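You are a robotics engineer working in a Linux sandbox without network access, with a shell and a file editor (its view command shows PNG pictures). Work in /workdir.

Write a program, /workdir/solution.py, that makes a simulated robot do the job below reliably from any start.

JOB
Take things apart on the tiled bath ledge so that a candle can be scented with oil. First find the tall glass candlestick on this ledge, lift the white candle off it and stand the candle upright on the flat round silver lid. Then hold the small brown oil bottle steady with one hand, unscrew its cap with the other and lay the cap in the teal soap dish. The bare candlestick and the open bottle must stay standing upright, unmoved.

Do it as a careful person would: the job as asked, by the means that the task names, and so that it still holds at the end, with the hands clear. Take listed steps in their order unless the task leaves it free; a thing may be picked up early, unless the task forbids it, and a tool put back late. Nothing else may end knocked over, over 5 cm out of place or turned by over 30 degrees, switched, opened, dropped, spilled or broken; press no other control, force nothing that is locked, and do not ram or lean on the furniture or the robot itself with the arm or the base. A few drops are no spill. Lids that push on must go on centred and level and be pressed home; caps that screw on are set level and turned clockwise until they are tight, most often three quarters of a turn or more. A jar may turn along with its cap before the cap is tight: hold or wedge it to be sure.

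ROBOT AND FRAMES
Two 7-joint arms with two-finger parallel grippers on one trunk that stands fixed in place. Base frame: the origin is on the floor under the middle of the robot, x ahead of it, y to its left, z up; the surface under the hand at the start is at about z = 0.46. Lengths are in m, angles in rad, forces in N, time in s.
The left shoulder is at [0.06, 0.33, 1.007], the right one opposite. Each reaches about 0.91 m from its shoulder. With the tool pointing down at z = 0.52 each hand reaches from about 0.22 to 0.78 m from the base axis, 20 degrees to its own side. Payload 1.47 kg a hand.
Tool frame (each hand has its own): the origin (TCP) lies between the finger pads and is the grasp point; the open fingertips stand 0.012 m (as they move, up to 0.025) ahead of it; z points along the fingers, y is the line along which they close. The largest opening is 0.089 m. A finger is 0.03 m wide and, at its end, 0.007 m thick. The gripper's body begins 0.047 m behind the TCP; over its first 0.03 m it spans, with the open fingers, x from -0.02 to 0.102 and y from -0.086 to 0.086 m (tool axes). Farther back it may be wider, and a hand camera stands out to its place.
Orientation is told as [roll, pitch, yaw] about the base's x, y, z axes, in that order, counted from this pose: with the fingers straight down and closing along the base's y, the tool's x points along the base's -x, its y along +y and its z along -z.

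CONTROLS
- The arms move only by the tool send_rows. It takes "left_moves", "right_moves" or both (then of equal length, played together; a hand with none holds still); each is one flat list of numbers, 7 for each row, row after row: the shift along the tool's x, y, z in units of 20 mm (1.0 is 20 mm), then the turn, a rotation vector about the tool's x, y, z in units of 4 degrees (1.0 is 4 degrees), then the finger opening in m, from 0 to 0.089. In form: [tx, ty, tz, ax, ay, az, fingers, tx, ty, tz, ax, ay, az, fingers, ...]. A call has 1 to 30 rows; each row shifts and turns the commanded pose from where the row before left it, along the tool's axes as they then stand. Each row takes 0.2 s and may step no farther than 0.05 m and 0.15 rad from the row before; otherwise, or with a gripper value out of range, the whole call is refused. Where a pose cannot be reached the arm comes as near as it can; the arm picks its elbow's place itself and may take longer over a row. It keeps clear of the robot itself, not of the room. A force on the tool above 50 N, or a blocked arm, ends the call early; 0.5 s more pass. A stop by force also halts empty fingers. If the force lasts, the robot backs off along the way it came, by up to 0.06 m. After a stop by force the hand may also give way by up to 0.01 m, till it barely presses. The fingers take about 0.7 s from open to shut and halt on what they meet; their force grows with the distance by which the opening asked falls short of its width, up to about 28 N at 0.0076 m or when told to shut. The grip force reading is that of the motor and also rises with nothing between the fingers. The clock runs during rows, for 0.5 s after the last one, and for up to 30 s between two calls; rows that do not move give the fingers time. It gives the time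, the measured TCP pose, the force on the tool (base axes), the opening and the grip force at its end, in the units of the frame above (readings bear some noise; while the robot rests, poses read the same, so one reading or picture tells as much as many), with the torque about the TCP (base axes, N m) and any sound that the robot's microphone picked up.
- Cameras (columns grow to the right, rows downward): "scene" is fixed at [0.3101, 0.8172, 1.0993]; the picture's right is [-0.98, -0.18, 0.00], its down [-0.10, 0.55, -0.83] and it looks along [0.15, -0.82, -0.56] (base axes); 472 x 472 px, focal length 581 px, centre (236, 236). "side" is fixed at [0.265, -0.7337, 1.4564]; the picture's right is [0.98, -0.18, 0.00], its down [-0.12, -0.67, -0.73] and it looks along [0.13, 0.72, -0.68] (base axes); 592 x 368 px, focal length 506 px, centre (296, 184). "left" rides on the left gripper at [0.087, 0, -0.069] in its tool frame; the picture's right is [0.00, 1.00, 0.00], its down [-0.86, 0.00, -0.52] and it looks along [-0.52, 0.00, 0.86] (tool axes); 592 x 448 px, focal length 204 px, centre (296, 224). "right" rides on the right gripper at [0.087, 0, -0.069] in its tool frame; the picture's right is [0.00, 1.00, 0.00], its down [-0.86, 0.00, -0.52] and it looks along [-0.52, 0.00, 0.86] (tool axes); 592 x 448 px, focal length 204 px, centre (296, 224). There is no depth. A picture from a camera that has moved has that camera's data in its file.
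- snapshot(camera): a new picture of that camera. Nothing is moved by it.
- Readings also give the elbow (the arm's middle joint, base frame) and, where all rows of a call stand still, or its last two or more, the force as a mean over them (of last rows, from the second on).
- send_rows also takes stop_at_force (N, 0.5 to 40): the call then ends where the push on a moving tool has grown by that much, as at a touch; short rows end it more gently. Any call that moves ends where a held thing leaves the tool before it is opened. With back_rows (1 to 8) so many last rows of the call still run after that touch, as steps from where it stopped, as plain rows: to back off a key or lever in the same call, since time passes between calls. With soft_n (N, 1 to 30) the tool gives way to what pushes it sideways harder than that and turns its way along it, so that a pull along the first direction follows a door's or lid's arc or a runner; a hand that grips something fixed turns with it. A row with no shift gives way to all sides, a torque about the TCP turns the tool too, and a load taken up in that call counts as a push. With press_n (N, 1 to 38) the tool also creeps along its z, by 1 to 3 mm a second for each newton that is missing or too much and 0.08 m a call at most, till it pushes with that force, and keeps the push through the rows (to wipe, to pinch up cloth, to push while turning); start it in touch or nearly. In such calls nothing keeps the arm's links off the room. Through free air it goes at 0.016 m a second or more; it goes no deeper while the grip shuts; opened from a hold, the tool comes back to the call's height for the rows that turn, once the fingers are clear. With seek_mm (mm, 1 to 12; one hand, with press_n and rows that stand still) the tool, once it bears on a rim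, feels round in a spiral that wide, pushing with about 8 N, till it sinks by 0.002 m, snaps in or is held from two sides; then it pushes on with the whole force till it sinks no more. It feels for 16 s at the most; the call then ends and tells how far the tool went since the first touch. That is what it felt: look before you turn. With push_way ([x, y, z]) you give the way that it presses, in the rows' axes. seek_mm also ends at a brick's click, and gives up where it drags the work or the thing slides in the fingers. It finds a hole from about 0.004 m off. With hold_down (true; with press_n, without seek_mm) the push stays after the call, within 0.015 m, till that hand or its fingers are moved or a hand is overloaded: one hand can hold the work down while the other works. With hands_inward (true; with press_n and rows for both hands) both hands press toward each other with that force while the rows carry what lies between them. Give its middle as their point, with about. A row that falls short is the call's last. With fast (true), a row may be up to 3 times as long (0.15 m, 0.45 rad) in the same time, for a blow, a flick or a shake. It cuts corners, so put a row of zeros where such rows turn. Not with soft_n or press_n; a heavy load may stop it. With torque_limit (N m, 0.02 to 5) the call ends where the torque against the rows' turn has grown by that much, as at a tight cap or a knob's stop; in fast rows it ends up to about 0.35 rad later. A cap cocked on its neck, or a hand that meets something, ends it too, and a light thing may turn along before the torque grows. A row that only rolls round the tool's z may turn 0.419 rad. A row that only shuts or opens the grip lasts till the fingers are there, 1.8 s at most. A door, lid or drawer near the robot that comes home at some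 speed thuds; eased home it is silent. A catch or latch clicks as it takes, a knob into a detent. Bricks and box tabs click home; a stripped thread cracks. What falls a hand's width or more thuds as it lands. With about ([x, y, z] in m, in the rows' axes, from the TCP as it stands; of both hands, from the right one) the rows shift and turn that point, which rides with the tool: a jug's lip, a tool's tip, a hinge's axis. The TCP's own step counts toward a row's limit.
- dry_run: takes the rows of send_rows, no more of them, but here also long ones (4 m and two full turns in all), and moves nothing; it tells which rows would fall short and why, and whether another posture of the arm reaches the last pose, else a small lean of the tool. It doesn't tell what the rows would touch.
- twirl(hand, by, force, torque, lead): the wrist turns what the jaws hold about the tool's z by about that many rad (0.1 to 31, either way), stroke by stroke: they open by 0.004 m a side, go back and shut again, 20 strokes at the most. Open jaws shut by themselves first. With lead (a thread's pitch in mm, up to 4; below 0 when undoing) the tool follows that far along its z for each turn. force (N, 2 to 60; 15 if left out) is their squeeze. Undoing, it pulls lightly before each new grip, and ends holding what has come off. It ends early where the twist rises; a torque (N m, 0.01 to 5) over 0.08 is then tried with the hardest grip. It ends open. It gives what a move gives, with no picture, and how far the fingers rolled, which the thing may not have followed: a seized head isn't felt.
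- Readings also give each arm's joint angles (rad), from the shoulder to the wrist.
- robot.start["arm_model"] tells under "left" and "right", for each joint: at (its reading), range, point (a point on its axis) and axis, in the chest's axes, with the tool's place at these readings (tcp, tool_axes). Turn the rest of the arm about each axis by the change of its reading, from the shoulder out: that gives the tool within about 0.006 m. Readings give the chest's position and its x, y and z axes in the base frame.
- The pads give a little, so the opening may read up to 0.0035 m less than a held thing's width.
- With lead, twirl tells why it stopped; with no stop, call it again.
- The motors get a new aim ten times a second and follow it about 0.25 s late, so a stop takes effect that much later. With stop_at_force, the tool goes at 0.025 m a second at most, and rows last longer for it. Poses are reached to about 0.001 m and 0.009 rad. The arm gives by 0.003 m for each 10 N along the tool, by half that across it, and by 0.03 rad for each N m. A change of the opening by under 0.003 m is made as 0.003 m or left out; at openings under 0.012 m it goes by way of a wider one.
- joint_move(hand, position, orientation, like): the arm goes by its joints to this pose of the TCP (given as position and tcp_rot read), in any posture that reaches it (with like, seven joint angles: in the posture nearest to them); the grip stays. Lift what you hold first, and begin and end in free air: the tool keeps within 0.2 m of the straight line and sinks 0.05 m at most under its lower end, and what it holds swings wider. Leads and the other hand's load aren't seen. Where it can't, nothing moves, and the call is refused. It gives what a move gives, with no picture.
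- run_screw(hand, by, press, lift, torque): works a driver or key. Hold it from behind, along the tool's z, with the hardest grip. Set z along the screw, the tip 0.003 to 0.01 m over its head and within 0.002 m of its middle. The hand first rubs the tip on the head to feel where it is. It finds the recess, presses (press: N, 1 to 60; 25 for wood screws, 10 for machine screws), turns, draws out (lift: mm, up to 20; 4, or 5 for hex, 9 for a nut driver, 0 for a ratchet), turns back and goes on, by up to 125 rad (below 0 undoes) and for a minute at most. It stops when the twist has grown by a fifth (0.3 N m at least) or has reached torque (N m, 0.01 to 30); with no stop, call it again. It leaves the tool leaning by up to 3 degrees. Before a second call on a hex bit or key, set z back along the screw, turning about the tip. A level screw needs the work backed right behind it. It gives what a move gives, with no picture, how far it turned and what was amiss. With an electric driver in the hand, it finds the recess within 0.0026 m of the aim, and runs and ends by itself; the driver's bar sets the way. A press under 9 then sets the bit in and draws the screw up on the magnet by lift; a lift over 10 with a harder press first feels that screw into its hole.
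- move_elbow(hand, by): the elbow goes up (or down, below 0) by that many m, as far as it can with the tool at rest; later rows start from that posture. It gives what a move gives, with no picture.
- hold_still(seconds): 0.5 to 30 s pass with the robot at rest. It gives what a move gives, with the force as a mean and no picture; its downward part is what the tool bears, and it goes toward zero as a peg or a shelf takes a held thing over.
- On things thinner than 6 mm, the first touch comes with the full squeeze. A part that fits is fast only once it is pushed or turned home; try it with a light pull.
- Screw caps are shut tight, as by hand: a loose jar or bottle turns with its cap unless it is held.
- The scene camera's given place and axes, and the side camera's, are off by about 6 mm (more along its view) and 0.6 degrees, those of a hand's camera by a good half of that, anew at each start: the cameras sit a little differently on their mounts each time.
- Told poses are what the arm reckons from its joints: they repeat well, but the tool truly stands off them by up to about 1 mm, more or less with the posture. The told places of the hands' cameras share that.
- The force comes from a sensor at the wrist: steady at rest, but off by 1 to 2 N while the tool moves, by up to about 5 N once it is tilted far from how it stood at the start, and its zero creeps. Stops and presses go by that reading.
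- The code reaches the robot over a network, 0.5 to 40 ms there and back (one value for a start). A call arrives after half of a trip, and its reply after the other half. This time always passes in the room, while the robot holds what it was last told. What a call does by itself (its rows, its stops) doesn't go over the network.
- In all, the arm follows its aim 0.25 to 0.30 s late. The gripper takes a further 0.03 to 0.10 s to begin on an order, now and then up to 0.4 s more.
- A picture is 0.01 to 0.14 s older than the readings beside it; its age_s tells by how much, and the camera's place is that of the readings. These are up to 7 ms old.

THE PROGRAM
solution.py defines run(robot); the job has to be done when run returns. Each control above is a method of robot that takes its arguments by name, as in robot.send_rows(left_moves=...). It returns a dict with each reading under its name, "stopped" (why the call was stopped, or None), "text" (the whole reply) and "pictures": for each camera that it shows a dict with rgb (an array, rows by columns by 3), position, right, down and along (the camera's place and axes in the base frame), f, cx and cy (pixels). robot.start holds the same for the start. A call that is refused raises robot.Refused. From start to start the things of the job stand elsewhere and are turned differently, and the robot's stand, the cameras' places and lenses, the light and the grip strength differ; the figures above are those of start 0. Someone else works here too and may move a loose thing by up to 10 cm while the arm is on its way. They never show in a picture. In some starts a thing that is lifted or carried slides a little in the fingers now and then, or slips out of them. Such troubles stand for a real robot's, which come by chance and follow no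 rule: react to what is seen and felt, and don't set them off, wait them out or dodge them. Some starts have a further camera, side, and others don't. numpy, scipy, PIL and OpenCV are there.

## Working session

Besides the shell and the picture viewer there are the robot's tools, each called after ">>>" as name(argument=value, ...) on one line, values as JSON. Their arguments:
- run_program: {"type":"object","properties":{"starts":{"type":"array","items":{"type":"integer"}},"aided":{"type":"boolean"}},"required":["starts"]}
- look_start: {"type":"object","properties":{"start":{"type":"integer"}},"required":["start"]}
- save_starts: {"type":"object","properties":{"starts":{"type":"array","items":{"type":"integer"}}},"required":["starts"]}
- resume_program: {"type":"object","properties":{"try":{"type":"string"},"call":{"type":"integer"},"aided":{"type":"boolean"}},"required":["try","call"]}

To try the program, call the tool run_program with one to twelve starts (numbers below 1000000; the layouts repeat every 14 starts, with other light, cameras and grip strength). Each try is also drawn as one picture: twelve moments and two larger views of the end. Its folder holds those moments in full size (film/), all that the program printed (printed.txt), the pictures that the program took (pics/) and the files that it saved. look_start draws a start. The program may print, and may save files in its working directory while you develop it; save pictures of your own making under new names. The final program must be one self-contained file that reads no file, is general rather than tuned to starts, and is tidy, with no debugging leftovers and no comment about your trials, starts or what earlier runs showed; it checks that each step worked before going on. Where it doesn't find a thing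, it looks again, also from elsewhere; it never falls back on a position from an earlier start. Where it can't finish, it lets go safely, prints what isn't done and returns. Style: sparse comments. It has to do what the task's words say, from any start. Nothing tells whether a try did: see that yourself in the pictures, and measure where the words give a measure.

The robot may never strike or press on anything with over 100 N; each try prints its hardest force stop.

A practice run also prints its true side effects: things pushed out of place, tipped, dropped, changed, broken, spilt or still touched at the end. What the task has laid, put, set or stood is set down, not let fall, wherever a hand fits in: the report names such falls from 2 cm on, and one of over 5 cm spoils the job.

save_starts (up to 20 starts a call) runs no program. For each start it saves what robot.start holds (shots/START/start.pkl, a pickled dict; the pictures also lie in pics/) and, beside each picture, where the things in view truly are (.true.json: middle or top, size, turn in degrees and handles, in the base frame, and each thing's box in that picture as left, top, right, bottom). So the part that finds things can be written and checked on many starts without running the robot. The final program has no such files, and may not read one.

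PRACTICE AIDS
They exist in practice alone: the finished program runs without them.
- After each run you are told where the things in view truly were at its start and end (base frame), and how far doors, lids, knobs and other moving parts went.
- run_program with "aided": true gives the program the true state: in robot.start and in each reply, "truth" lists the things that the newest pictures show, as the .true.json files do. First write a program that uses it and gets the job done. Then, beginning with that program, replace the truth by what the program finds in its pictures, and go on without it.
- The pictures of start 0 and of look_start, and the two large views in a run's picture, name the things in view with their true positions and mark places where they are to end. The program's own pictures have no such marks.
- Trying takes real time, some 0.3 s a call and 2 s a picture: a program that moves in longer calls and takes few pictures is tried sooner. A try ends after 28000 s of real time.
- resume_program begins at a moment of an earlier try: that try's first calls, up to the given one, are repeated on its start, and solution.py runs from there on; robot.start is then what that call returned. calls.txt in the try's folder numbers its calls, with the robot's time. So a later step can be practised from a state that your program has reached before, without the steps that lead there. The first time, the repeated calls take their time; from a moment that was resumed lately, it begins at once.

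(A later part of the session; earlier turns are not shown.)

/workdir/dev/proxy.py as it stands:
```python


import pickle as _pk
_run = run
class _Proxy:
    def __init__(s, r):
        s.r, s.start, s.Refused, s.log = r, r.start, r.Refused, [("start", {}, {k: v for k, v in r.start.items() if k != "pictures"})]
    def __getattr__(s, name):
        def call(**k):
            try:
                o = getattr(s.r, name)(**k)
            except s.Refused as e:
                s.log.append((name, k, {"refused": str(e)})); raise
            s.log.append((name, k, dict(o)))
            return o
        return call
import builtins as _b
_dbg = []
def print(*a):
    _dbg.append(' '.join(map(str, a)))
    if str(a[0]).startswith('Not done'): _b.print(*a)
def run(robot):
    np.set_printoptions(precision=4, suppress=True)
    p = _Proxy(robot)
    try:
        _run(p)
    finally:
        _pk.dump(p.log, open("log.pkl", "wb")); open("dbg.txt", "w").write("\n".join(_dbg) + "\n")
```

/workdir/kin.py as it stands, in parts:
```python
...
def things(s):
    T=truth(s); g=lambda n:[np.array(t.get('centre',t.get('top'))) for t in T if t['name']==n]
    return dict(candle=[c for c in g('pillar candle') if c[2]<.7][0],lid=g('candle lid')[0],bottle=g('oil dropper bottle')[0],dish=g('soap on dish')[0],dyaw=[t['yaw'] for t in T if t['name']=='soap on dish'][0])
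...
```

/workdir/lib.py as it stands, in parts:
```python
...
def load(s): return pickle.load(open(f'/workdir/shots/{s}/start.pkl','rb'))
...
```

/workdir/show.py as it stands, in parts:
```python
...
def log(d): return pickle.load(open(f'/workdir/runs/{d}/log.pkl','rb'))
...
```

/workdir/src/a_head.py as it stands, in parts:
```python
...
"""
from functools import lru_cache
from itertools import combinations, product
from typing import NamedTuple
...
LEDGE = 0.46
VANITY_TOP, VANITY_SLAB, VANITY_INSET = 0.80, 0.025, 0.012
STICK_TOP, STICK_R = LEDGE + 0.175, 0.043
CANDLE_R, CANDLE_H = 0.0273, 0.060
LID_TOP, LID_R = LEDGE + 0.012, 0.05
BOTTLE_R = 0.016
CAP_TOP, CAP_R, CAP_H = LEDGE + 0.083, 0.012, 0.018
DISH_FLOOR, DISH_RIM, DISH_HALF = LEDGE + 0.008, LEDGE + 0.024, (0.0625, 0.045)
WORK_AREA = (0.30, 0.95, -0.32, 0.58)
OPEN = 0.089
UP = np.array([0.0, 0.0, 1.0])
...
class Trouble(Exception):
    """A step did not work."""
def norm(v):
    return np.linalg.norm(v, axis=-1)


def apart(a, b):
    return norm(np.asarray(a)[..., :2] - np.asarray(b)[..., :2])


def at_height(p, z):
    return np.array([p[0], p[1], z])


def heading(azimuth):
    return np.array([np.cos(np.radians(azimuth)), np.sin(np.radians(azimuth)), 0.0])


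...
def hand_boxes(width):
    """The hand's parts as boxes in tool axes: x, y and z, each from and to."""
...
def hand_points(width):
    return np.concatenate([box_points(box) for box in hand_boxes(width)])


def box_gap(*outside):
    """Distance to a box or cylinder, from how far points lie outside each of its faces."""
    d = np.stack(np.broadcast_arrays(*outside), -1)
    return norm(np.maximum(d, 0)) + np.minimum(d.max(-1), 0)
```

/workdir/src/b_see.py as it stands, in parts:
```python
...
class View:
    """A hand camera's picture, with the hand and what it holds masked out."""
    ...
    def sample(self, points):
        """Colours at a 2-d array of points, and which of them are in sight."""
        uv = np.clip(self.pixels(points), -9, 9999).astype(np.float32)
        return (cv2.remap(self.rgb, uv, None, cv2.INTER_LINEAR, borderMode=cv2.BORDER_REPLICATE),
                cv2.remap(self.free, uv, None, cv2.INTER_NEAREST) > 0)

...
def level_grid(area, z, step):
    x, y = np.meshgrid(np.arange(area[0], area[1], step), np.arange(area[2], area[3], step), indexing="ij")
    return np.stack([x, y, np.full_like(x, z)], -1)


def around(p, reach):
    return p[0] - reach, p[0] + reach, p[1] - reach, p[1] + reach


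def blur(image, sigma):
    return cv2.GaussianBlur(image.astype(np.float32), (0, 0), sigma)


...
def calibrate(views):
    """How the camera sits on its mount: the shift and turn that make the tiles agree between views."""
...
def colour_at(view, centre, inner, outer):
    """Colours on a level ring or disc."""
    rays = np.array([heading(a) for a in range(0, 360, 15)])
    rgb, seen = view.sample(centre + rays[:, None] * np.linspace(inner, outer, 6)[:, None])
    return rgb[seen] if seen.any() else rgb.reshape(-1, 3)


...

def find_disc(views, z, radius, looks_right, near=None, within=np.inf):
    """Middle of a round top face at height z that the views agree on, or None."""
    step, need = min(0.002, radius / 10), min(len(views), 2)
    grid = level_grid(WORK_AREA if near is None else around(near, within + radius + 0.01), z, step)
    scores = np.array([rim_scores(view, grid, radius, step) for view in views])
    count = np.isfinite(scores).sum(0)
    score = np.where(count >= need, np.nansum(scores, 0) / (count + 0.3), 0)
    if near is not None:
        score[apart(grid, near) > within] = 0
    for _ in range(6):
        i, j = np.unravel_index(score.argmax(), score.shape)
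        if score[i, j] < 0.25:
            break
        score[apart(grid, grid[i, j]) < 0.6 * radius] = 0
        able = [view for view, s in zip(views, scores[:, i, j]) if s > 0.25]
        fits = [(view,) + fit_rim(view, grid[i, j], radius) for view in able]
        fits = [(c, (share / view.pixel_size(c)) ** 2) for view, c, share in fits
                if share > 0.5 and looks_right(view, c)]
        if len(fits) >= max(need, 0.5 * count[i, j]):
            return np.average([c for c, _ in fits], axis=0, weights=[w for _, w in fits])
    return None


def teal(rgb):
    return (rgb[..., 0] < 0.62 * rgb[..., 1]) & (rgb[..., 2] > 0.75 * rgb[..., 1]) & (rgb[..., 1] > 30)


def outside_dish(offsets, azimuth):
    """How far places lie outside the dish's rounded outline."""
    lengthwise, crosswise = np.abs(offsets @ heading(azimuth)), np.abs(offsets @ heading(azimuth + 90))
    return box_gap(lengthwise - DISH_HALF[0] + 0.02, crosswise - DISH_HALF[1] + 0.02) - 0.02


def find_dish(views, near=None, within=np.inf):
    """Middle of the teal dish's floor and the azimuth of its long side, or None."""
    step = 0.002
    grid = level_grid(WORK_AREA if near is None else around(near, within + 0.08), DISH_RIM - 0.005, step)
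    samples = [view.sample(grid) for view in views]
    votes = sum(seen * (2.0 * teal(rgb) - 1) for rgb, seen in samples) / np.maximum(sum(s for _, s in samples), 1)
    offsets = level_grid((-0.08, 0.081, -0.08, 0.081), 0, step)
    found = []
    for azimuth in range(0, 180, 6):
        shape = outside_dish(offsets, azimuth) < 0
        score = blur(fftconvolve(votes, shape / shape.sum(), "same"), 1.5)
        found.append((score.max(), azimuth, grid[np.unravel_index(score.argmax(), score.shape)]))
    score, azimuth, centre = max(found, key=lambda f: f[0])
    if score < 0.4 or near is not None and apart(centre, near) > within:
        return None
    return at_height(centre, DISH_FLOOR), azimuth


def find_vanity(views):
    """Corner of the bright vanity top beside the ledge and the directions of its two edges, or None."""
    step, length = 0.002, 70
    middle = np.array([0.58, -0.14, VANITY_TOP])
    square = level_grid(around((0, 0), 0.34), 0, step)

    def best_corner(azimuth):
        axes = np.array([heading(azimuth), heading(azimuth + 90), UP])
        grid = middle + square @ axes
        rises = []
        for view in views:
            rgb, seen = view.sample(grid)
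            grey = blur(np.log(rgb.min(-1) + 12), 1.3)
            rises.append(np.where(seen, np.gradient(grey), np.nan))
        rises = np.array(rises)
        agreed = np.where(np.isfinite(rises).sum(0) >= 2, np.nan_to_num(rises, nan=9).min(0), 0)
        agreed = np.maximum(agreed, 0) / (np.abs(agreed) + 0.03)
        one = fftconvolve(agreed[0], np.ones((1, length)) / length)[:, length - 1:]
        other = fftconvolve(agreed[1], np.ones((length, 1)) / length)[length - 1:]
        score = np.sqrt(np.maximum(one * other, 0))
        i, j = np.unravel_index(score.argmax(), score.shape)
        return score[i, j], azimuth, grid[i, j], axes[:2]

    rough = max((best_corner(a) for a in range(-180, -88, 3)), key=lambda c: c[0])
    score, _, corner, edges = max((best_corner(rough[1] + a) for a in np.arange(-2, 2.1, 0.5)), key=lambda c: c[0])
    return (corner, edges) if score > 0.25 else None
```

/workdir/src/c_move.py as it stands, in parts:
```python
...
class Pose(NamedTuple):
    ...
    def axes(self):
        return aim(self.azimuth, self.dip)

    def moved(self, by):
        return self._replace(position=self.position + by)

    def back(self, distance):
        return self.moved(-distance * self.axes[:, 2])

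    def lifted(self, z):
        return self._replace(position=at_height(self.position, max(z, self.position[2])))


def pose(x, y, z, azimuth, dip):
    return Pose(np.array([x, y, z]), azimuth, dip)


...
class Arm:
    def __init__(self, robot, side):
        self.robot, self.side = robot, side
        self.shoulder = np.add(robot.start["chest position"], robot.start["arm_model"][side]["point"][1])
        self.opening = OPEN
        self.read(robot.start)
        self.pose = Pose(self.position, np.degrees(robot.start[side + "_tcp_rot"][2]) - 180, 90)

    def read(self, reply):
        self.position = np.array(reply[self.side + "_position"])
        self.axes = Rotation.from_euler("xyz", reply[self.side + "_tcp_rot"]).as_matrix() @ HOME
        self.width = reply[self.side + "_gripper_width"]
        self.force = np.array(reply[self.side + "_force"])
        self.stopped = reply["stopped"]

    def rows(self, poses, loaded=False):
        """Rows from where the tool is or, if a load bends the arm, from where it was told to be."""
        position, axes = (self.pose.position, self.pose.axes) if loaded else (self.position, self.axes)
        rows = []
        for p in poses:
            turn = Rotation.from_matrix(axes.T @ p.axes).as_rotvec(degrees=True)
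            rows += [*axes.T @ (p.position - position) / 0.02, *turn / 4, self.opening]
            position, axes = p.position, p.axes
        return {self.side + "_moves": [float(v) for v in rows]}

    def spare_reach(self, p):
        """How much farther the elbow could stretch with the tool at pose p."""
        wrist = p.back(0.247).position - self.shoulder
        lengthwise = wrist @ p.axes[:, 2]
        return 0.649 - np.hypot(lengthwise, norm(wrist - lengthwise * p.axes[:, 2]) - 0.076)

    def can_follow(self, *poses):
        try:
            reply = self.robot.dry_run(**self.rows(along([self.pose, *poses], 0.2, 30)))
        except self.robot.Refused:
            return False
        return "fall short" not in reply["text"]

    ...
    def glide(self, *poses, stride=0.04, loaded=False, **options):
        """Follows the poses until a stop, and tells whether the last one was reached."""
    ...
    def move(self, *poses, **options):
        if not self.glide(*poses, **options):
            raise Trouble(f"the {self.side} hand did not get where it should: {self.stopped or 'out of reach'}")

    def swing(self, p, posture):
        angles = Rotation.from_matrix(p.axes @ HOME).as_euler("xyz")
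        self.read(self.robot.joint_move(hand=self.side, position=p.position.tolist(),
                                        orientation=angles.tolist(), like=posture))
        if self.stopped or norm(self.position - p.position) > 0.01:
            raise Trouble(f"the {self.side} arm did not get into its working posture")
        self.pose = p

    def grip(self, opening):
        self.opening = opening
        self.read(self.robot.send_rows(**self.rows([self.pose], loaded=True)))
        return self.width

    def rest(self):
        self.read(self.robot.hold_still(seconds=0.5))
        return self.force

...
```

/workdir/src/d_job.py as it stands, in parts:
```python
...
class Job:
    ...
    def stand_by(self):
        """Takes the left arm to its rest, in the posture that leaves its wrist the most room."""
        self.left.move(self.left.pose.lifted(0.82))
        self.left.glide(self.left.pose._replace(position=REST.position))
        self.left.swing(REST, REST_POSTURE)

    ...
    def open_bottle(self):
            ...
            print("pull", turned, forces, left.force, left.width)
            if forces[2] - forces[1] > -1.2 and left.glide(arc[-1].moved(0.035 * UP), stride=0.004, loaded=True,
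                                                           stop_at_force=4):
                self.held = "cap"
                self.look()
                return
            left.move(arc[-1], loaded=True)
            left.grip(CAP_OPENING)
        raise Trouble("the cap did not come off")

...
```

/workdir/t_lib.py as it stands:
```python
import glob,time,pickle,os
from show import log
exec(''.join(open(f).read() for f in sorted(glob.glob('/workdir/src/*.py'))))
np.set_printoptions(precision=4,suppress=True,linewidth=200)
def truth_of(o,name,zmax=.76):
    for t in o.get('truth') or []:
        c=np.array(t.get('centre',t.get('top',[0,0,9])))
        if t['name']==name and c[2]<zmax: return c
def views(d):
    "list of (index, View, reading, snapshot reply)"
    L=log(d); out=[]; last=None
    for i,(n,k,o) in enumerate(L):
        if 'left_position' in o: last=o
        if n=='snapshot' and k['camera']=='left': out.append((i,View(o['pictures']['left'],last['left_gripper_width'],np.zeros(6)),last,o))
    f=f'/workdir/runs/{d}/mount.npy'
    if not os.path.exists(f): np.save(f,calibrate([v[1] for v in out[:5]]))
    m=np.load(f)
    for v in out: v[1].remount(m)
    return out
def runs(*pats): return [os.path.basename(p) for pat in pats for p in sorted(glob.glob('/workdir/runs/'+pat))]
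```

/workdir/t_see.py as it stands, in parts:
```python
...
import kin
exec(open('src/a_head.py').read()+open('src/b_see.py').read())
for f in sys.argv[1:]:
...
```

View /workdir/o.png

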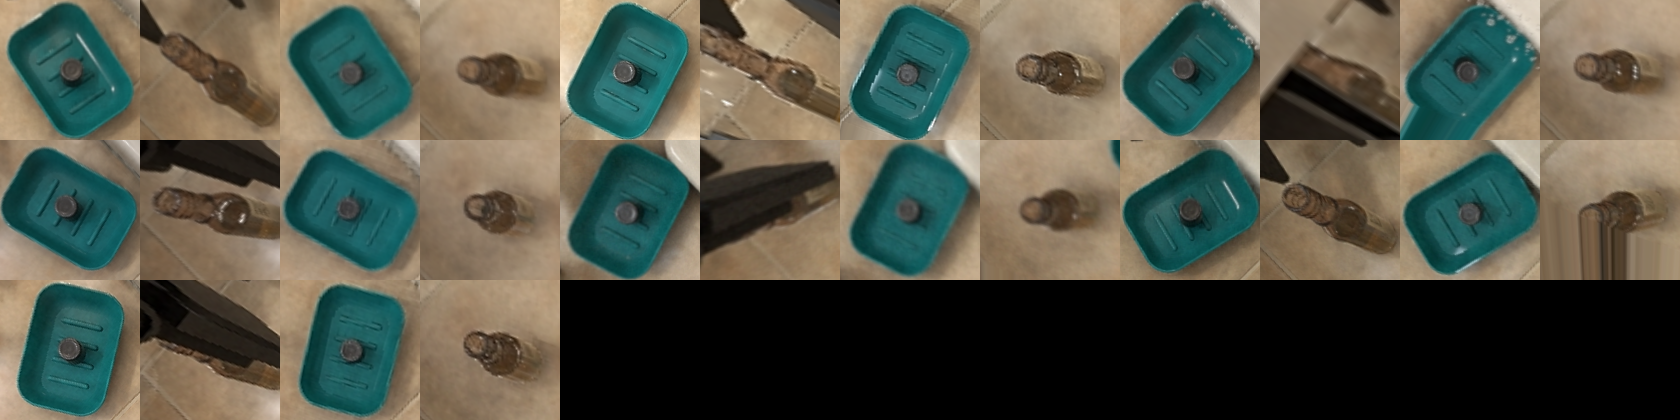

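```bash
cd /workdir && cp -r src src_v1 && python3 - <<'E'
import re
def sub(f,a,b):
    s=open(f).read(); assert s.count(a)==1,(f,a,s.count(a)); open(f,'w').write(s.replace(a,b))
sub('src/a_head.py','from functools import lru_cache\n','from contextlib import suppress\nfrom functools import lru_cache\n')
sub('src/a_head.py','WORK_AREA =','JAR_TOP, JAR_R, WAX_TOP, WAX_R = LEDGE + 0.08, 0.05, LEDGE + 0.06, 0.041\nWORK_AREA =')
sub('src/a_head.py','''    return norm(np.maximum(d, 0)) + np.minimum(d.max(-1), 0)
''','''    return norm(np.maximum(d, 0)) + np.minimum(d.max(-1), 0)


''')
sub('src/b_see.py','''def find_disc(views, z, radius, looks_right, near=None, within=np.inf):''','''def looks_like_jar(view, centre):
    red, _, blue = np.median(colour_at(view, centre, 0.25 * WAX_R, 0.8 * WAX_R), 0)
    return red > 130 and blue < 0.8 * red


def shows_open_bottle(view, top):
    shoulder = at_height(top, LEDGE + 0.05)
    body = colour_at(view, shoulder, 0, 0.7 * BOTTLE_R).sum(1)
    ground = colour_at(view, shoulder, 2 * BOTTLE_R, 3 * BOTTLE_R).sum(1)
    return np.median(body) < 0.8 * np.percentile(ground, 70)


def find_disc(views, z, radius, looks_right, near=None, within=None):''')
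sub('src/b_see.py','def find_dish(views, near=None, within=np.inf):','''def shows_dish(view, centre, azimuth):
    """Whether the part of the dish's outline that is in sight is filled with teal."""
    grid = level_grid(around(centre, 0.08), DISH_RIM - 0.005, 0.003)
    rgb, seen = view.sample(grid)
    inside = seen & (outside_dish(grid - centre, azimuth) < 0)
    return teal(rgb)[inside].sum() > 0.75 * inside.sum()


def find_dish(views, near=None, within=None):''')
sub('src/b_see.py','def find_vanity(views):','''def find_loose_cap(views, near, within):
    """Middle of a small dark grey thing that lies on the tiles or in the dish, or None."""
    step = 0.001
    grid = level_grid(around(near, within + 0.025), LEDGE + CAP_H, step)
    distance = norm(level_grid((-0.025, 0.0255, -0.025, 0.0255), 0, step))
    core, ring = distance < 0.010, (distance > 0.019) & (distance < 0.025)
    scores = []
    for view in views:
        rgb, seen = view.sample(grid)
        red, green, blue = rgb.transpose(2, 0, 1)
        grey = seen & (red > 0.7 * green) & (red < 1.35 * blue) & (red < 0.8 * np.percentile(red, 80))
        scores.append(fftconvolve(grey, core / core.sum() - ring / ring.sum(), "same"))
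    score = np.where(apart(grid, near) < within, blur(np.mean(scores, 0), 2), 0)
    print("loose", round(score.max(), 2), grid[np.unravel_index(score.argmax(), score.shape)])  # dev
    return grid[np.unravel_index(score.argmax(), score.shape)] if score.max() > 0.45 else None


def find_vanity(views):''')
sub('src/c_move.py','        self.opening = OPEN\n','        self.opening, self.shut = OPEN, False\n')
sub('src/c_move.py','*turn / 4, self.opening]','*turn / 4, 0 if self.shut else self.opening]')
sub('src/c_move.py','''    def grip(self, opening):
        self.opening = opening
        self.read(self.robot.send_rows(**self.rows([self.pose], loaded=True)))
        return self.width
''','''    def grip(self, shut=True):
        self.shut = shut
        self.read(self.robot.send_rows(**self.rows([self.pose], loaded=True)))
        return self.width

    def release(self):
        self.grip(shut=False)
''')
sub('src/c_move.py','''    def lifted(self, z):
        return self._replace(position=at_height(self.position, max(z, self.position[2])))
''','''    def lifted(self, z):
        return self._replace(position=at_height(self.position, max(z, self.position[2])))

    def hand(self, opening):
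        return self.position + hand_points(opening) @ self.axes.T
''')
s=open('src/c_move.py').read(); open('src/c_move.py','w').write(s.lstrip('\n')+'\n\n')
s=open('src/b_see.py').read(); open('src/b_see.py','w').write(s.rstrip('\n')+'\n\n\n')
E
cat > src/d_plan.py <<'E'
# ---------------------------------------------------------------- planning

CANDLE_GRIP, CANDLE_OPENING = 0.040, 0.076
BOTTLE_OPENING, CAP_OPENING, LOOSE_CAP_OPENING = 0.060, 0.036, 0.050
STANDOFF, CANDLE_TRAVEL, CAP_TRAVEL, ABOVE_ALL = 0.11, 0.72, 0.62, 0.84
RIGHT_READY = pose(0.55, -0.03, 1.0, 25, -10)
DISCS = {"candle": (CANDLE_R, looks_like_candle), "lid": (LID_R, looks_like_lid),
         "bottle": (CAP_R, looks_like_cap), "jar": (WAX_R, looks_like_jar)}


class Room:
    """Where the things were last seen: the middles of their tops, and the vanity's corner."""

    def __init__(self):
        self.stick = self.candle = self.lid = self.bottle = self.loose_cap = self.dish = self.jar = None
        self.dish_azimuth = self.vanity = None

    def find(self, name, views, within=None, z=None):
        """Notes where the views show a thing (`within` that far of its last place); tells whether they do."""
        near = getattr(self, name) if within else None
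        if name == "dish":
            found, self.dish_azimuth = find_dish(views, near, within) or (None, self.dish_azimuth)
        else:
            found = find_disc(views, z or near[2], *DISCS[name], near, within)
        print("find", name, len(views), near, found)  # dev
        if found is not None:
            setattr(self, name, found)
            if name == "candle" and found[2] > STICK_TOP:
                self.stick = found
        return found is not None

    def expect(self, name, views, within=0.012):
        if not self.find(name, views, within):
            raise Trouble(f"lost sight of the {name}")

    def candle_on_lid(self):
        return self.candle[2] < STICK_TOP and apart(self.candle, self.lid) < LID_R - CANDLE_R

    def cap_in_dish(self):
        return self.loose_cap is not None and outside_dish(self.loose_cap - self.dish, self.dish_azimuth) < -0.01

    def gap(self, points, but=()):
        """Least gap between these points and the things around them."""
        z = points[:, 2]
        corner, edges = self.vanity
        side, front = -edges @ (points - corner).T
        gaps = [box_gap(side, front, z - VANITY_TOP, VANITY_TOP - VANITY_SLAB - z),
                box_gap(side + VANITY_INSET, front + VANITY_INSET, z - VANITY_TOP)]
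        cylinders = [("stick", STICK_R, LEDGE, LEDGE + 0.025), ("stick", 0.024, LEDGE, STICK_TOP),
                     ("stick", STICK_R, STICK_TOP - 0.025, STICK_TOP),
                     ("candle", CANDLE_R, self.candle[2] - CANDLE_H, self.candle[2] + 0.007),
                     ("lid", LID_R, LEDGE, LID_TOP), ("bottle", BOTTLE_R, LEDGE, CAP_TOP),
                     ("dish", 0.06, LEDGE, DISH_RIM), ("jar", JAR_R, LEDGE, JAR_TOP + 0.02)]
        for name, radius, low, high in cylinders:
            if name not in but and getattr(self, name) is not None:
                gaps.append(box_gap(apart(points, getattr(self, name)) - radius, low - z, z - high))
        return min(gap.min() for gap in gaps)

    def merit(self, arm, poses, opening, but=()):
        """Above zero where the arm reaches the poses and touches nothing; more for more room."""
        spare = min(arm.spare_reach(p) for p in poses)
        if spare < 0.009:
            return -1.0
        gap = self.gap(np.concatenate([p.hand(opening) for p in poses]), but)
        return gap if gap <= 0 else min(gap, 0.025) + 0.2 * min(gap, 0.06) + 0.25 * min(spare, 0.04)


def best(options, feasible, what):
    """The best rated of (merit, bias, choice) options that is feasible."""
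    ranked = sorted((o for o in options if o[0] > 0), key=lambda o: -o[0] - o[1])
    for merit, _, choice in ranked[:25]:
        if feasible(choice):
            print("plan", what, round(merit, 4), choice)  # dev
            return choice
    raise Trouble(f"found no clear way to {what}")


def candle_grasp(top, azimuth, dip):
    return Pose(top + UP * (CANDLE_GRIP - CANDLE_H), azimuth, dip)


def bottle_grasp(top, azimuth):
    return Pose(at_height(top, LEDGE + 0.034), azimuth, 16).back(0.014)


def cap_grasp(top, azimuth, dip):
    return Pose(top + UP * (0.016 * abs(np.cos(np.radians(dip))) - 0.003), azimuth, dip).back(0.013)


def gap_to_boxes(points, boxes):
    return min(box_gap(*np.maximum(box[:, 0] - points, points - box[:, 1]).T).min() for box in boxes)


@lru_cache
def gap_between_hands(turn, dip):
    """Gap between the hand on the bottle and the hand on its cap, turned so far against it."""
    holding, turning = bottle_grasp(UP * CAP_TOP, 0), cap_grasp(UP * CAP_TOP, turn, dip)
    points = (turning.hand(CAP_OPENING) - holding.position) @ holding.axes
    return gap_to_boxes(points[points[:, 0] > 0.05], hand_boxes(2 * BOTTLE_R)[8:])


def ways_to_lid(room, left, dip):
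    """Rated ways for the held candle: a far and a near pose that see the lid past it, and the pose on the lid."""
    for azimuth in range(-70, 31, 5):
        p = candle_grasp(room.lid + UP * CANDLE_H, azimuth, dip)
        near = p.moved(0.03 * UP - np.interp(dip, [30, 50], [0.115, 0.08]) * heading(azimuth))
        far = near.moved(0.06 * UP - 0.04 * heading(azimuth))
        merit = room.merit(left, [far, near, p.moved(0.03 * UP), p, p.back(0.09)], CANDLE_OPENING, ("lid", "candle"))
        yield merit, -0.00005 * abs(azimuth + 20), (far, near, p)


def plan_lid(room, left, dip):
    return best(ways_to_lid(room, left, dip), lambda way: left.can_follow(way[1].lifted(CANDLE_TRAVEL), *way), "the lid")


def plan_candle(room, left):
    """A grasp of the candle with which it can also be stood on the lid."""
    touched = ("candle", "stick") if room.candle[2] > STICK_TOP else ("candle",)
    options = []
    for dip in range(30, 66, 5):
        at_lid, _, to_lid = max(ways_to_lid(room, left, dip), key=lambda o: o[0] + o[1])
        for azimuth in range(-110, 21, 5):
            p = candle_grasp(room.candle, azimuth, dip)
            way = [p.back(STANDOFF).lifted(VANITY_TOP), p.back(STANDOFF), p.back(0.05), p, p.moved(0.015 * UP)]
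            here = room.merit(left, way, CANDLE_OPENING, touched)
            bias = 0.1 * (here + at_lid) - 0.0001 * abs(dip - 48) - 0.00004 * abs(azimuth + 40)
            options.append((min(here, at_lid), bias, (way, to_lid)))

    def feasible(choice):
        way, to_lid = choice
        return left.can_follow(way[0].lifted(ABOVE_ALL), *way, way[-1].back(0.08).lifted(CANDLE_TRAVEL),
                               to_lid[1].lifted(CANDLE_TRAVEL), *to_lid)

    return best(options, feasible, "the candle")[0][-2]


def plan_bottle(room, left, right):
    """The right hand's azimuth, and the left hand's dip and the azimuths between which it turns the cap."""
    dips, options = (90, 100, 110), []
    turning = {(azimuth, dip): room.merit(left, [p, p.back(0.05)], CAP_OPENING, ("bottle",))
               for azimuth, dip in product(range(-70, 131, 5), dips) for p in [cap_grasp(room.bottle, azimuth, dip)]}
    for azimuth in range(-10, 61, 5):
        p = bottle_grasp(room.bottle, azimuth)
        way_in = [p] + [p.back(0.06).moved(h * UP) for h in np.arange(0, 0.2, 0.03)]
        holding = room.merit(right, way_in, BOTTLE_OPENING, ("bottle",))
        for dip, stroke, middle in product(dips, (60, 40, 30), range(-40, 51, 5)):
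            turns = range(middle - stroke // 2, middle + stroke // 2 + 1, 5)
            between = min(gap_between_hands(turn, dip) for turn in turns)
            merits = [holding, min(turning.get((azimuth + turn, dip), -1) for turn in turns), 4 * (between - 0.005)]
            bias = (0.1 * np.minimum(merits, 0.04).sum() + 0.0002 * stroke - 0.0003 * (dip - 90)
                    - 0.0002 * abs(azimuth - 25) - 0.00002 * abs(middle))
            options.append((min(*merits, 0.03), bias, (azimuth, dip, azimuth + turns[0], azimuth + turns[-1])))

    @lru_cache
    def can_hold(azimuth):
        p = bottle_grasp(room.bottle, azimuth)
        return right.can_follow(RIGHT_READY, p.back(0.06).lifted(0.76), p.back(0.06), p)

    def feasible(choice):
        azimuth, dip, first, last = choice
        p = cap_grasp(room.bottle, first, dip)
        return can_hold(azimuth) and left.can_follow(p.back(0.1), p, cap_grasp(room.bottle, last, dip))

    return best(options, feasible, "the bottle")


def plan_dish(room, left, right, held_dip):
    options = []
    for dip, azimuth in product({held_dip, 90, 75, 60}, range(-40, 141, 15)):
        p = cap_grasp(room.dish + UP * CAP_H, azimuth, dip)
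        way = [p.lifted(CAP_TRAVEL), p.moved(0.05 * UP), p]
        points = (np.concatenate([q.hand(left.opening) for q in way]) - right.position) @ right.axes
        merit = min(room.merit(left, way, left.opening, ("dish",)), gap_to_boxes(points, hand_boxes(OPEN)) - 0.01)
        options.append((merit, -0.0004 * abs(dip - held_dip) - 0.00002 * abs(azimuth - left.pose.azimuth), p))
    return best(options, lambda p: left.can_follow(left.pose.lifted(CAP_TRAVEL), p.lifted(CAP_TRAVEL), p), "the dish")


def plan_from_above(room, left, poses, opening, what):
    """The one of these poses that the hand comes down to with the most room."""
    options = [(room.merit(left, [p.moved(h * UP) for h in (0, 0.05, 0.1, 0.15)], opening),
                -0.00002 * abs(p.azimuth), p) for p in poses]
    return best(options, lambda p: left.can_follow(p.lifted(ABOVE_ALL), p), what)


E
cat > src/e_job.py <<'E'
# ---------------------------------------------------------------- the job

SURVEY = [pose(0.56, 0.20, 0.86, -135, 90), pose(0.60, 0.02, 1.00, -100, 70), pose(0.44, 0.24, 1.00, -15, 50),
          pose(0.47, 0.03, 0.94, 5, 55), pose(0.62, 0.12, 0.84, -40, 90)]
SURVEY_POSTURE = [0.25, 0.3, 0.0, 2.0, 0.0, 0.85, -2.1]
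LEFT_REST, LEFT_POSTURE = pose(0.52, 0.34, ABOVE_ALL, -10, 90), [0.5, 0.3, -0.6, 2.2, 0.3, 0.9, -0.3]
RIGHT_ASIDE, RIGHT_POSTURE = pose(0.60, -0.20, 1.0, 10, -10), [0.45, 0.2, 0.1, 2.2, -2.85, 0.9, 2.85]
VIEW_SHIFTS = np.array([[0, 0, 0], [-0.04, 0.05, 0.03], [0.04, 0.02, 0.06], [0, -0.04, 0.02], [0.03, 0.06, 0]])
SEARCH = 0.2


class Load(NamedTuple):
    """What the left hand carries, how it was taken, and its outline in tool axes."""
    name: str
    width: float
    dip: float
    outline: list


class Job:
    def __init__(self, robot):
        self.left, self.right = Arm(robot, "left"), Arm(robot, "right")
        self.mishaps = Trouble, robot.Refused
        self.room = Room()
        self.mount = np.zeros(6)
        self.load = None
        self.unscrewed = False

    def persist(self, step, look_again):
        """Tries a step; after a mishap the hand backs off, looks again from a new place and starts over."""
        for shift in [None, *VIEW_SHIFTS]:
            try:
                if shift is not None:
                    self.withdraw()
                    look_again(shift)
                return step()
            except self.mishaps as mishap:
                print("Mishap:", mishap)  # dev
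                last = mishap
        raise last

    def look(self):
        picture = self.left.picture()
        self.feel()
        return View(picture, self.left.width, self.mount, self.load.outline if self.load else [])

    def views_of(self, place, shift):
        left, views = self.left, []
        for azimuth, aside in ((5, -0.07), (-25, 0), (-55, 0.07)):
            offset = shift + aside * heading(65) - 0.08 * heading(azimuth)
            left.glide(left.pose.lifted(ABOVE_ALL), Pose(at_height(place, ABOVE_ALL + 0.02) + offset, azimuth, 70))
            views.append(self.look())
        return views

    def survey(self):
        left, room = self.left, self.room
        self.right.move(self.right.pose.lifted(1.0), pose(0.52, -0.40, 1.05, -180, 90))
        left.move(left.pose.lifted(0.9))
        for shift in VIEW_SHIFTS[:3]:
            left.swing(SURVEY[0].moved(shift), SURVEY_POSTURE)
            views = [self.look()]
            for p in SURVEY[1:]:
                left.glide(p.moved(shift))
                views.append(self.look())
            self.mount = calibrate(views)
            for name, z in (("candle", STICK_TOP + CANDLE_H), ("lid", LID_TOP), ("bottle", CAP_TOP),
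                            ("dish", DISH_FLOOR), ("jar", WAX_TOP)):
                room.find(name, views, z=z)
            room.vanity = find_vanity(views) or room.vanity
            missing = [name for name in ("candle", "lid", "bottle", "dish", "vanity") if getattr(room, name) is None]
            if not missing:
                return
            self.stand_by()
        raise Trouble("did not find the " + " or the ".join(missing))

    # ------------------------------------------------------------ handling

    def feel(self):
        if self.load and self.left.width < 0.6 * self.load.width:
            name, self.load = self.load.name, None
            raise Trouble(f"the {name} slipped out of the fingers")

    def carry(self, *poses, stride=0.025):
        arrived = self.left.glide(*poses, stride=stride)
        if not arrived:
            self.left.rest()
        self.feel()
        if not arrived:
            raise Trouble(f"the hand with the {self.load.name} did not get where it should")

    def set_down(self, p):
        left = self.left
        left.glide(p.moved(0.014 * UP), stride=0.004, stop_at_force=4)
        self.feel()
        left.glide(p.moved(-0.02 * UP), stride=0.0012, stop_at_force=3)
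        self.feel()
        print("touch", left.stopped and left.stopped[:16], left.position - p.position, left.force)  # dev
        if not left.stopped:
            raise Trouble(f"felt nothing under the {self.load.name}")
        left.release()
        self.load = None

    def stand_by(self):
        """Takes the left arm to its rest, in the posture that leaves its wrist the most room."""
        left = self.left
        left.glide(left.pose.lifted(ABOVE_ALL - 0.02))
        left.glide(left.pose._replace(position=LEFT_REST.position))
        left.swing(LEFT_REST, LEFT_POSTURE)

    def withdraw(self):
        left = self.left
        if left.shut and not self.load:
            left.release()
        if STICK_TOP < left.position[2] < VANITY_TOP and apart(left.position, self.room.stick) < 0.1:
            left.glide(left.pose.back(STANDOFF), stride=0.015)
        left.glide(left.pose.lifted(ABOVE_ALL - 0.02), stride=0.02)
        if not self.load:
            self.stand_by()

    def free_bottle(self):
        right = self.right
        if apart(right.position, self.room.bottle) < 0.04 and right.position[2] < CAP_TOP:
            right.release()
            right.move(right.pose.back(0.06), stride=0.015)

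    def retire_right(self):
        self.free_bottle()
        if self.right.position[2] < 0.9:
            self.right.move(self.right.pose.lifted(0.76), RIGHT_READY, stride=0.03)
        self.right.glide(RIGHT_ASIDE)

    # ------------------------------------------------------------ the candle

    def take_candle(self):
        left, room = self.left, self.room
        left.opening = CANDLE_OPENING
        p = plan_candle(room, left)
        left.move(p.back(STANDOFF).lifted(ABOVE_ALL), p.back(STANDOFF))
        for standoff in (STANDOFF / 2, 0):
            room.expect("candle", [self.look()])
            p = candle_grasp(room.candle, p.azimuth, p.dip)
            left.move(p.back(standoff), stride=0.015)
        if abs(left.grip() - 2 * CANDLE_R) > 0.008:
            raise Trouble("the fingers did not close on the candle")
        rim = CANDLE_R * np.array([heading(a) for a in range(0, 360, 20)])
        outline = np.concatenate([rim + UP * (CANDLE_H - CANDLE_GRIP), rim - UP * CANDLE_GRIP]) @ p.axes
        self.load = Load("candle", left.width, p.dip, [outline])
        self.carry(p.moved(0.015 * UP), stride=0.008)
        self.carry(left.pose.back(0.08))

    def set_candle(self):
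        left, room = self.left, self.room
        far, near, p = plan_lid(room, left, self.load.dip)
        self.carry(left.pose.lifted(CANDLE_TRAVEL), near.lifted(CANDLE_TRAVEL), far)
        room.expect("lid", [self.look()])
        self.carry(near)
        room.expect("lid", [self.look()])
        p = candle_grasp(room.lid + UP * CANDLE_H, p.azimuth, p.dip)
        self.carry(p.moved(0.03 * UP))
        self.set_down(p)
        room.candle = room.lid + UP * CANDLE_H
        left.move(p.back(0.09), stride=0.015)
        views = [self.look()]
        room.expect("candle", views, 0.02)
        room.expect("lid", views)
        if not room.candle_on_lid():
            raise Trouble("the candle does not stand squarely on the lid")
        self.stand_by()

    def move_candle(self):
        if not self.load and not self.room.candle_on_lid():
            self.take_candle()
        if self.load:
            self.set_candle()

    def seek_candle(self, shift):
        room = self.room
        if self.load:
            views = self.views_of(room.lid, shift)
            room.expect("lid", views, SEARCH)
        else:
            views = self.views_of((room.candle + room.lid) / 2, shift)
            room.find("lid", views, SEARCH)
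            if not any(room.find("candle", views, z=base + CANDLE_H) for base in (STICK_TOP, LEDGE)):
                raise Trouble("the candle is not to be seen standing")
            if room.candle[2] < STICK_TOP and apart(room.candle, room.lid) < LID_R:
                room.find("candle", views, 0.02, LID_TOP + CANDLE_H)
        for name in ("bottle", "dish"):
            room.find(name, views, SEARCH)

    # ------------------------------------------------------------ the bottle and its cap

    def hold_bottle(self):
        """Closes the right hand on the bottle, and gives the left hand's dip and stroke for the cap."""
        left, right, room = self.left, self.right, self.room
        left.glide(Pose(at_height(room.bottle, 0.74) + 0.16 * heading(100), 0, 90))
        room.expect("bottle", [self.look()])
        azimuth, *stroke = plan_bottle(room, left, right)
        ready = bottle_grasp(room.bottle, azimuth).back(0.06)
        right.opening = BOTTLE_OPENING
        right.move(RIGHT_READY, ready.lifted(0.76), ready, stride=0.03)
        left.move(Pose(at_height(room.bottle, 0.68) + 0.04 * heading(azimuth + 30), azimuth + 15, 90))
        room.expect("bottle", [self.look()])
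        right.move(bottle_grasp(room.bottle, azimuth), stride=0.012)
        if abs(right.grip() - 2 * BOTTLE_R) > 0.004:
            raise Trouble("the fingers did not close on the bottle")
        return stroke

    def cap_lifts_off(self):
        """Pulls lightly at the cap, and lifts it clear if the thread has let it go."""
        left, seat, forces = self.left, self.left.pose, []
        for lift in (0.0015, 0.004):
            left.move(seat.moved(lift * UP), loaded=True)
            forces.append(left.rest()[2])
        print("pull", np.round(forces, 1), left.width)  # dev
        if forces[1] - forces[0] > -1.2:
            self.unscrewed = True
            lifted = left.glide(seat.moved(0.035 * UP), stride=0.004, loaded=True, stop_at_force=4)
            left.rest()
            if left.width < CAP_R:
                raise Trouble("the cap slipped out of the fingers")
            if lifted:
                return True
        left.move(seat, loaded=not left.stopped)
        return False

    def open_bottle(self, dip, first, last):
        left, room = self.left, self.room
        left.opening = CAP_OPENING
        p = cap_grasp(room.bottle, first, dip)
        left.move(p.back(0.1), p.back(0.045), stride=0.02)
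        room.find("bottle", [self.look()], 0.006)
        left.move(cap_grasp(room.bottle, first, dip), stride=0.01, stop_at_force=8)
        turned = 0

        def at(azimuth, turned):
            return cap_grasp(room.bottle + UP * THREAD_LEAD * min(turned, 330) / 360, azimuth, dip)

        while turned < 900 and last - first >= 15:
            if not left.glide(*[at(a, turned) for a in range(last, first - 1, -5) if a <= max(left.pose.azimuth, first)]):
                first += 5
                continue
            if abs(left.grip() - 2 * CAP_R) > 0.003:
                raise Trouble("the fingers did not close on the cap")
            whole = left.glide(*[at(a, turned + a - first) for a in range(first + 5, last + 1, 5)], loaded=True)
            turned += left.pose.azimuth - first
            if not whole:
                last -= 5
            elif self.cap_lifts_off():
                self.load = Load("cap", left.width, dip, [])
                return
            left.release()
        raise Trouble("the cap did not come off")

    def pick_up_cap(self):
        left, room = self.left, self.room
        left.opening = LOOSE_CAP_OPENING
        grasps = [cap_grasp(room.loose_cap, azimuth, 90) for azimuth in range(-90, 121, 15)]
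        p = plan_from_above(room, left, grasps, left.opening, "the loose cap")
        left.move(p.lifted(ABOVE_ALL), p.moved(0.07 * UP))
        room.loose_cap = find_loose_cap([self.look()], room.loose_cap, 0.015)
        if room.loose_cap is None:
            raise Trouble("lost sight of the cap")
        p = cap_grasp(room.loose_cap, p.azimuth, p.dip)
        left.move(p.moved(0.03 * UP), stride=0.01)
        left.glide(p, stride=0.004, stop_at_force=4)
        if not 0.014 < left.grip() < 0.032:
            raise Trouble("the fingers did not close on the cap")
        self.load = Load("cap", left.width, p.dip, [])

    def lay_cap(self):
        left, room = self.left, self.room
        self.free_bottle()
        p = plan_dish(room, left, self.right, self.load.dip)
        self.carry(left.pose.lifted(CAP_TRAVEL), p.lifted(CAP_TRAVEL))
        room.expect("dish", [self.look()])
        p = cap_grasp(room.dish + UP * CAP_H, p.azimuth, p.dip)
        self.carry(p.moved(0.04 * UP))
        if not shows_dish(self.look(), room.dish, room.dish_azimuth):
            raise Trouble("lost sight of the dish")
        self.set_down(p)
        left.move(left.pose.lifted(CAP_TRAVEL), stride=0.02)
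        room.loose_cap = find_loose_cap([self.look()], room.dish, 0.06)
        if not room.cap_in_dish():
            raise Trouble("the cap is not to be seen in the dish")

    def move_cap(self):
        if not self.load and self.room.loose_cap is None:
            self.open_bottle(*self.hold_bottle())
        elif not self.load and not self.room.cap_in_dish():
            self.pick_up_cap()
        if self.load:
            self.lay_cap()

    def seek_cap(self, shift):
        room = self.room
        if self.load:
            room.expect("dish", self.views_of(room.dish, shift), SEARCH)
            return
        self.retire_right()
        middle = (room.bottle + room.dish) / 2
        views = self.views_of(middle, shift)
        for name in ("dish", "lid", "candle"):
            room.find(name, views, SEARCH)
        room.loose_cap = find_loose_cap(views, middle, 0.3) if self.unscrewed else None
        if room.loose_cap is None:
            room.expect("bottle", views, 0.01 if self.unscrewed else SEARCH)

    # ------------------------------------------------------------ the steps

    def candle_step(self):
        self.persist(self.move_candle, self.seek_candle)

    def cap_step(self):
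        if apart(self.left.position, LEFT_REST.position) > 0.01:
            self.stand_by()
        self.right.move(pose(0.52, -0.15, 1.0, -180, 90))
        self.right.swing(RIGHT_READY, RIGHT_POSTURE)
        self.persist(self.move_cap, self.seek_cap)

    def review(self):
        """Takes both hands away and looks whether everything still is as it should be."""
        room = self.room
        self.withdraw()
        self.retire_right()
        for shift in VIEW_SHIFTS[:3]:
            views = self.views_of((room.lid + room.bottle + room.dish) / 3, shift)
            seen = {name: room.find(name, views, SEARCH) for name in ("candle", "lid", "dish")}
            room.loose_cap = find_loose_cap(views, room.dish, 0.06)
            checks = {"the candle on the lid": seen["candle"] and room.candle_on_lid(),
                      "the cap in the dish": room.cap_in_dish(),
                      "the open bottle in its place": all(shows_open_bottle(view, room.bottle) for view in views)}
            if all(checks.values()):
                return
        raise Trouble("did not see " + " or ".join(what for what, holds in checks.items() if not holds))

    def let_go(self):
        """Sets down on free tiles what is still in the fingers, and takes both hands away."""
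        left, room = self.left, self.room
        with suppress(*self.mishaps):
            if self.load:
                grasp, height = (candle_grasp, CANDLE_H) if self.load.name == "candle" else (cap_grasp, CAP_H)
                middle = (room.lid + room.bottle) / 2
                spots = [at_height(middle + share * (room.stick - middle), LEDGE) for share in (0.2, 0.3, 0.4, 0.5)]
                poses = [grasp(spot + UP * height, azimuth, self.load.dip) for spot in spots
                         for azimuth in range(-90, 91, 15) if room.gap(spot[None]) > CANDLE_R + 0.01]
                p = plan_from_above(room, left, poses, left.opening, "a free spot")
                self.withdraw()
                self.carry(p.lifted(ABOVE_ALL), p.moved(0.03 * UP))
                self.set_down(p)
        with suppress(*self.mishaps):
            self.withdraw()
        with suppress(*self.mishaps):
            if self.right.position[2] < 0.9:
                self.retire_right()


def run(robot):
    job = Job(robot)
    steps = [(job.survey, "find the things"), (job.candle_step, "stand the candle on the lid"),
             (job.cap_step, "unscrew the cap and lay it in the dish"), (job.review, "make sure of the result")]
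    for done, (step, _) in enumerate(steps):
        try:
            step()
        except job.mishaps as mishap:
            if done:
                job.let_go()
            print(f"Not done: {'; '.join(what for _, what in steps[done:])} ({mishap}).")
            return
E
rm src/d_job.py
sed -i 's/^CAP_TOP, CAP_R, CAP_H = LEDGE + 0.083, 0.012, 0.018/CAP_TOP, CAP_R, CAP_H, THREAD_LEAD = LEDGE + 0.083, 0.012, 0.018, 0.003/' src/a_head.py
cat > mk.sh <<'E'
#!/bin/sh
cd /workdir
if [ "$1" = final ]; then cat src/*.py | grep -v '# dev$' > solution.py
else cat src/*.py dev/proxy.py > solution.py; [ -n "$1" ] && cat dev/$1.py >> solution.py; fi
python3 -c "import ast;ast.parse(open('solution.py').read())"; awk 'length>120{print "long",NR}' solution.py; wc -l solution.py
E
sed -i "s/if str(a\[0\]).startswith('Not done')/if str(a[0]).startswith(('Not done','Mishap'))/" dev/proxy.py
./mk.sh
cat > t_plan.py <<'E'
import glob,time,kin,lib
exec(''.join(open(f).read() for f in sorted(glob.glob('src/*.py'))))
import builtins
last=[]
def print(*a): last[:]=a
class R:
    Refused=ValueError
    def dry_run(s,**k): return {'text':''}
def job(s):
    r=R(); r.start=lib.load(s); j=Job(r); t=kin.things(s); m=j.room
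    m.candle=m.stick=at_height(t['candle'],.695); m.lid=at_height(t['lid'],LID_TOP); m.bottle=at_height(t['bottle'],CAP_TOP); m.dish=at_height(t['dish'],DISH_FLOOR); m.dish_azimuth=t['dyaw']
    m.vanity=(at_height(m.lid+[kin.c45*(.11-.305),kin.c45*(-.305-.11),0],.8),np.array([heading(-135),heading(-45)]))
    return j
if __name__=='__main__':
  for s in range(14):
    j=job(s); m=j.room; t0=time.time(); p=plan_candle(m,j.left); a=(last[2],p.azimuth,p.dip); t1=time.time()
    q=plan_lid(m,j.left,p.dip)[2]; b=(last[2],q.azimuth)
    m.candle=m.lid+UP*CANDLE_H; r=plan_bottle(m,j.left,j.right); c=(last[2],)+r; t2=time.time()
    rp=bottle_grasp(m.bottle,r[0]).back(.06); j.right.position,j.right.axes=rp.position,rp.axes; j.left.pose=cap_grasp(m.bottle,r[3],r[1]); j.left.opening=CAP_OPENING
    q=plan_dish(m,j.left,j.right,r[1]); d=(last[2],q.azimuth,q.dip)
    builtins.print(s,*[[float(x) for x in v] for v in (a,b,c,d)],'t %.1f %.1f %.1f'%(t1-t0,t2-t1,time.time()-t2))
E
python3 t_plan.py
```

```text
long 626
long 937
long 1073
1094 solution.py
0 [0.0466, -55.0, 45.0] [0.0469, -65.0] [0.0292, 30.0, 90.0, 0.0, 60.0] [0.0456, 80.0, 90.0] t 2.0 0.8 0.4
1 [0.0403, -105.0, 40.0] [0.046, -60.0] [0.0292, 25.0, 90.0, -5.0, 55.0] [0.047, 35.0, 75.0] t 2.1 0.7 0.4
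2 [0.028, -100.0, 45.0] [0.0428, -40.0] [0.0292, 25.0, 90.0, -5.0, 55.0] [0.047, 50.0, 90.0] t 1.9 0.7 0.4
3 [0.042, -40.0, 50.0] [0.042, -30.0] [0.0292, 20.0, 90.0, -10.0, 50.0] [0.047, 65.0, 90.0] t 1.9 0.7 0.3
4 [0.0357, -85.0, 30.0] [0.0437, -70.0] [0.0292, 25.0, 90.0, -5.0, 55.0] [0.047, 50.0, 90.0] t 1.8 0.8 0.4
5 [0.044, -40.0, 45.0] [0.044, -65.0] [0.0186, 45.0, 110.0, 75.0, 105.0] [0.047, 110.0, 110.0] t 1.9 0.6 0.5
6 [0.0123, -70.0, 30.0] [0.0444, -55.0] [0.0292, 25.0, 90.0, -5.0, 55.0] [0.047, 35.0, 75.0] t 1.4 0.6 0.3
7 [0.0468, -85.0, 40.0] [0.0469, -65.0] [0.0292, 25.0, 90.0, -5.0, 55.0] [0.0435, 50.0, 90.0] t 1.9 0.7 0.3
8 [0.0444, -55.0, 50.0] [0.0444, -35.0] [0.0292, 25.0, 90.0, -5.0, 55.0] [0.047, 50.0, 90.0] t 2.0 0.6 0.4
9 [0.0458, -55.0, 45.0] [0.0458, -60.0] [0.0292, 60.0, 90.0, 30.0, 90.0] [0.0468, 95.0, 90.0] t 1.6 0.6 0.4
10 [0.0434, -40.0, 45.0] [0.0434, -35.0] [0.0292, 25.0, 90.0, -5.0, 55.0] [0.047, 50.0, 90.0] t 1.9 0.7 0.4
11 [0.045, -40.0, 45.0] [0.045, -55.0] [0.03, 10.0, 100.0, -5.0, 55.0] [0.0434, 140.0, 100.0] t 1.9 0.6 0.3
12 [0.023, -65.0, 40.0] [0.0401, -30.0] [0.0292, 25.0, 90.0, -5.0, 55.0] [0.047, 50.0, 90.0] t 1.2 0.5 0.3
13 [0.043, -40.0, 50.0] [0.043, -35.0] [0.0292, 25.0, 90.0, -5.0, 55.0] [0.047, 50.0, 90.0] t 1.7 0.6 0.3
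```

```bash
cd /workdir && cat > t2.py <<'E'
from t_lib import *
for d in runs('012*','011*'):
    V=views(d); vs=[v[1] for v in V[:5]]
    t=[truth_of(o,'jar candle') for n,k,o in log(d)]; t=[x for x in t if x is not None]; t=t[0] if t else np.zeros(3)
    f=find_disc(vs,WAX_TOP,WAX_R,looks_like_jar); print(d,None if f is None else (f-t)[:2],end=' ')
    if 'touch' not in open(f'runs/{d}/dbg.txt').read().split('\n')[-2]: print(); continue
    for i,v,r,o in V[-2:]:
        c=truth_of(o,'soap dish'); b=truth_of(o,'oil dropper bottle')
        if c is not None: find_loose_cap([v],c,.06); print('   true',truth_of(o,'lid'),end=' ')
    v=V[-1][1]
    if b is not None:
      sh=at_height(b,LEDGE+.05); print('   bottle',np.median(colour_at(v,sh,0,.7*BOTTLE_R).sum(1))/np.percentile(colour_at(v,sh,2*BOTTLE_R,3*BOTTLE_R).sum(1),70))
E
python3 t2.py
```

```text
012_start100 [-0.0012 -0.0054] loose 0.94 [0.571 0.255 0.478]
   true [0.572 0.256 0.478] loose 0.93 [0.574 0.255 0.478]
   true [0.572 0.256 0.478]    bottle 0.43286848
012_start101 None loose 0.93 [0.637 0.286 0.478]
   true [0.638 0.29  0.478] loose 0.92 [0.64  0.289 0.478]
   true [0.638 0.29  0.478]    bottle 0.45068204
012_start102 [0.817  0.4831] 
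012_start103 [0.8356 0.2818] 
012_start104 [-0.0056 -0.0024] 
012_start105 [-0.0068 -0.0074] loose 0.95 [0.692 0.412 0.478]
   true [0.694 0.416 0.478] loose 0.94 [0.695 0.416 0.478]
   true [0.694 0.416 0.478]    bottle 0.44919795
012_start106 [-0.0043 -0.0062] loose 0.94 [0.526 0.302 0.478]
   true [0.529 0.304 0.478] loose 0.91 [0.528 0.304 0.478]
   true [0.529 0.304 0.478]    bottle 0.42383885
012_start107 [-0.0027 -0.0055] loose 0.95 [0.507 0.227 0.478]
   true [0.506 0.231 0.478] loose 0.95 [0.505 0.229 0.478]
   true [0.506 0.231 0.478]    bottle 0.4066253
012_start108 [0.7781 0.5421] 
012_start109 [0.9293 0.4268] 
012_start110 [-0.0036 -0.0044] loose 0.94 [0.6   0.252 0.478]
   true [0.601 0.252 0.478] loose 0.93 [0.603 0.252 0.478]
   true [0.601 0.252 0.478]    bottle 0.40521482
012_start111 [-0.0053 -0.0046] loose 0.94 [0.52  0.269 0.478]
   true [0.523 0.27  0.478] loose 0.92 [0.522 0.271 0.478]
   true [0.523 0.27  0.478]    bottle 0.41957352
011_start17 None 
011_start19 [-0.0058 -0.0014] 
011_start20 [-0.0054 -0.0049] 
011_start23 [-0.0017 -0.0071] 
011_start25 [-0.0067 -0.0057] 
011_start26 [-0.0064 -0.0048] 
```

```bash
cd /workdir && python3 - <<'E'
def sub(f,a,b):
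    s=open(f).read(); assert s.count(a)==1,(f,a,s.count(a)); open(f,'w').write(s.replace(a,b))
sub('src/d_plan.py','''        options.append((merit, -0.0004 * abs(dip - held_dip) - 0.00002 * abs(azimuth - left.pose.azimuth), p))
''','''        bias = 0.1 * merit - 0.0004 * abs(dip - held_dip) - 0.00002 * abs(azimuth - left.pose.azimuth)
        options.append((min(merit, 0.025), bias, p))
''')
sub('src/d_plan.py','''    return best(ways_to_lid(room, left, dip), lambda way: left.can_follow(way[1].lifted(CANDLE_TRAVEL), *way), "the lid")
''','''    options = ways_to_lid(room, left, dip)
    return best(options, lambda way: left.can_follow(way[1].lifted(CANDLE_TRAVEL), *way), "the lid")
''')
sub('src/e_job.py','''            if not left.glide(*[at(a, turned) for a in range(last, first - 1, -5) if a <= max(left.pose.azimuth, first)]):
''','''            way_back = [at(a, turned) for a in range(last, first, -5) if a <= left.pose.azimuth]
            if not left.glide(*way_back, at(first, turned)):
''')
sub('src/b_see.py','np.median(body) < 0.8 * np.percentile(ground, 70)','np.median(body) < 0.7 * np.percentile(ground, 70)')
E
./mk.sh; python3 t_plan.py | cut -d']' -f4 | tr '\n' ' '
```

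```text
long 1076
1097 solution.py
 [0.025, 80.0, 90.0  [0.025, 50.0, 75.0  [0.025, 50.0, 90.0  [0.025, 50.0, 90.0  [0.025, 50.0, 90.0  [0.025, 110.0, 110.0  [0.025, 50.0, 75.0  [0.025, 50.0, 90.0  [0.025, 50.0, 90.0  [0.025, 95.0, 90.0  [0.025, 50.0, 90.0  [0.025, 110.0, 100.0  [0.025, 50.0, 90.0  [0.025, 50.0, 90.0 
```

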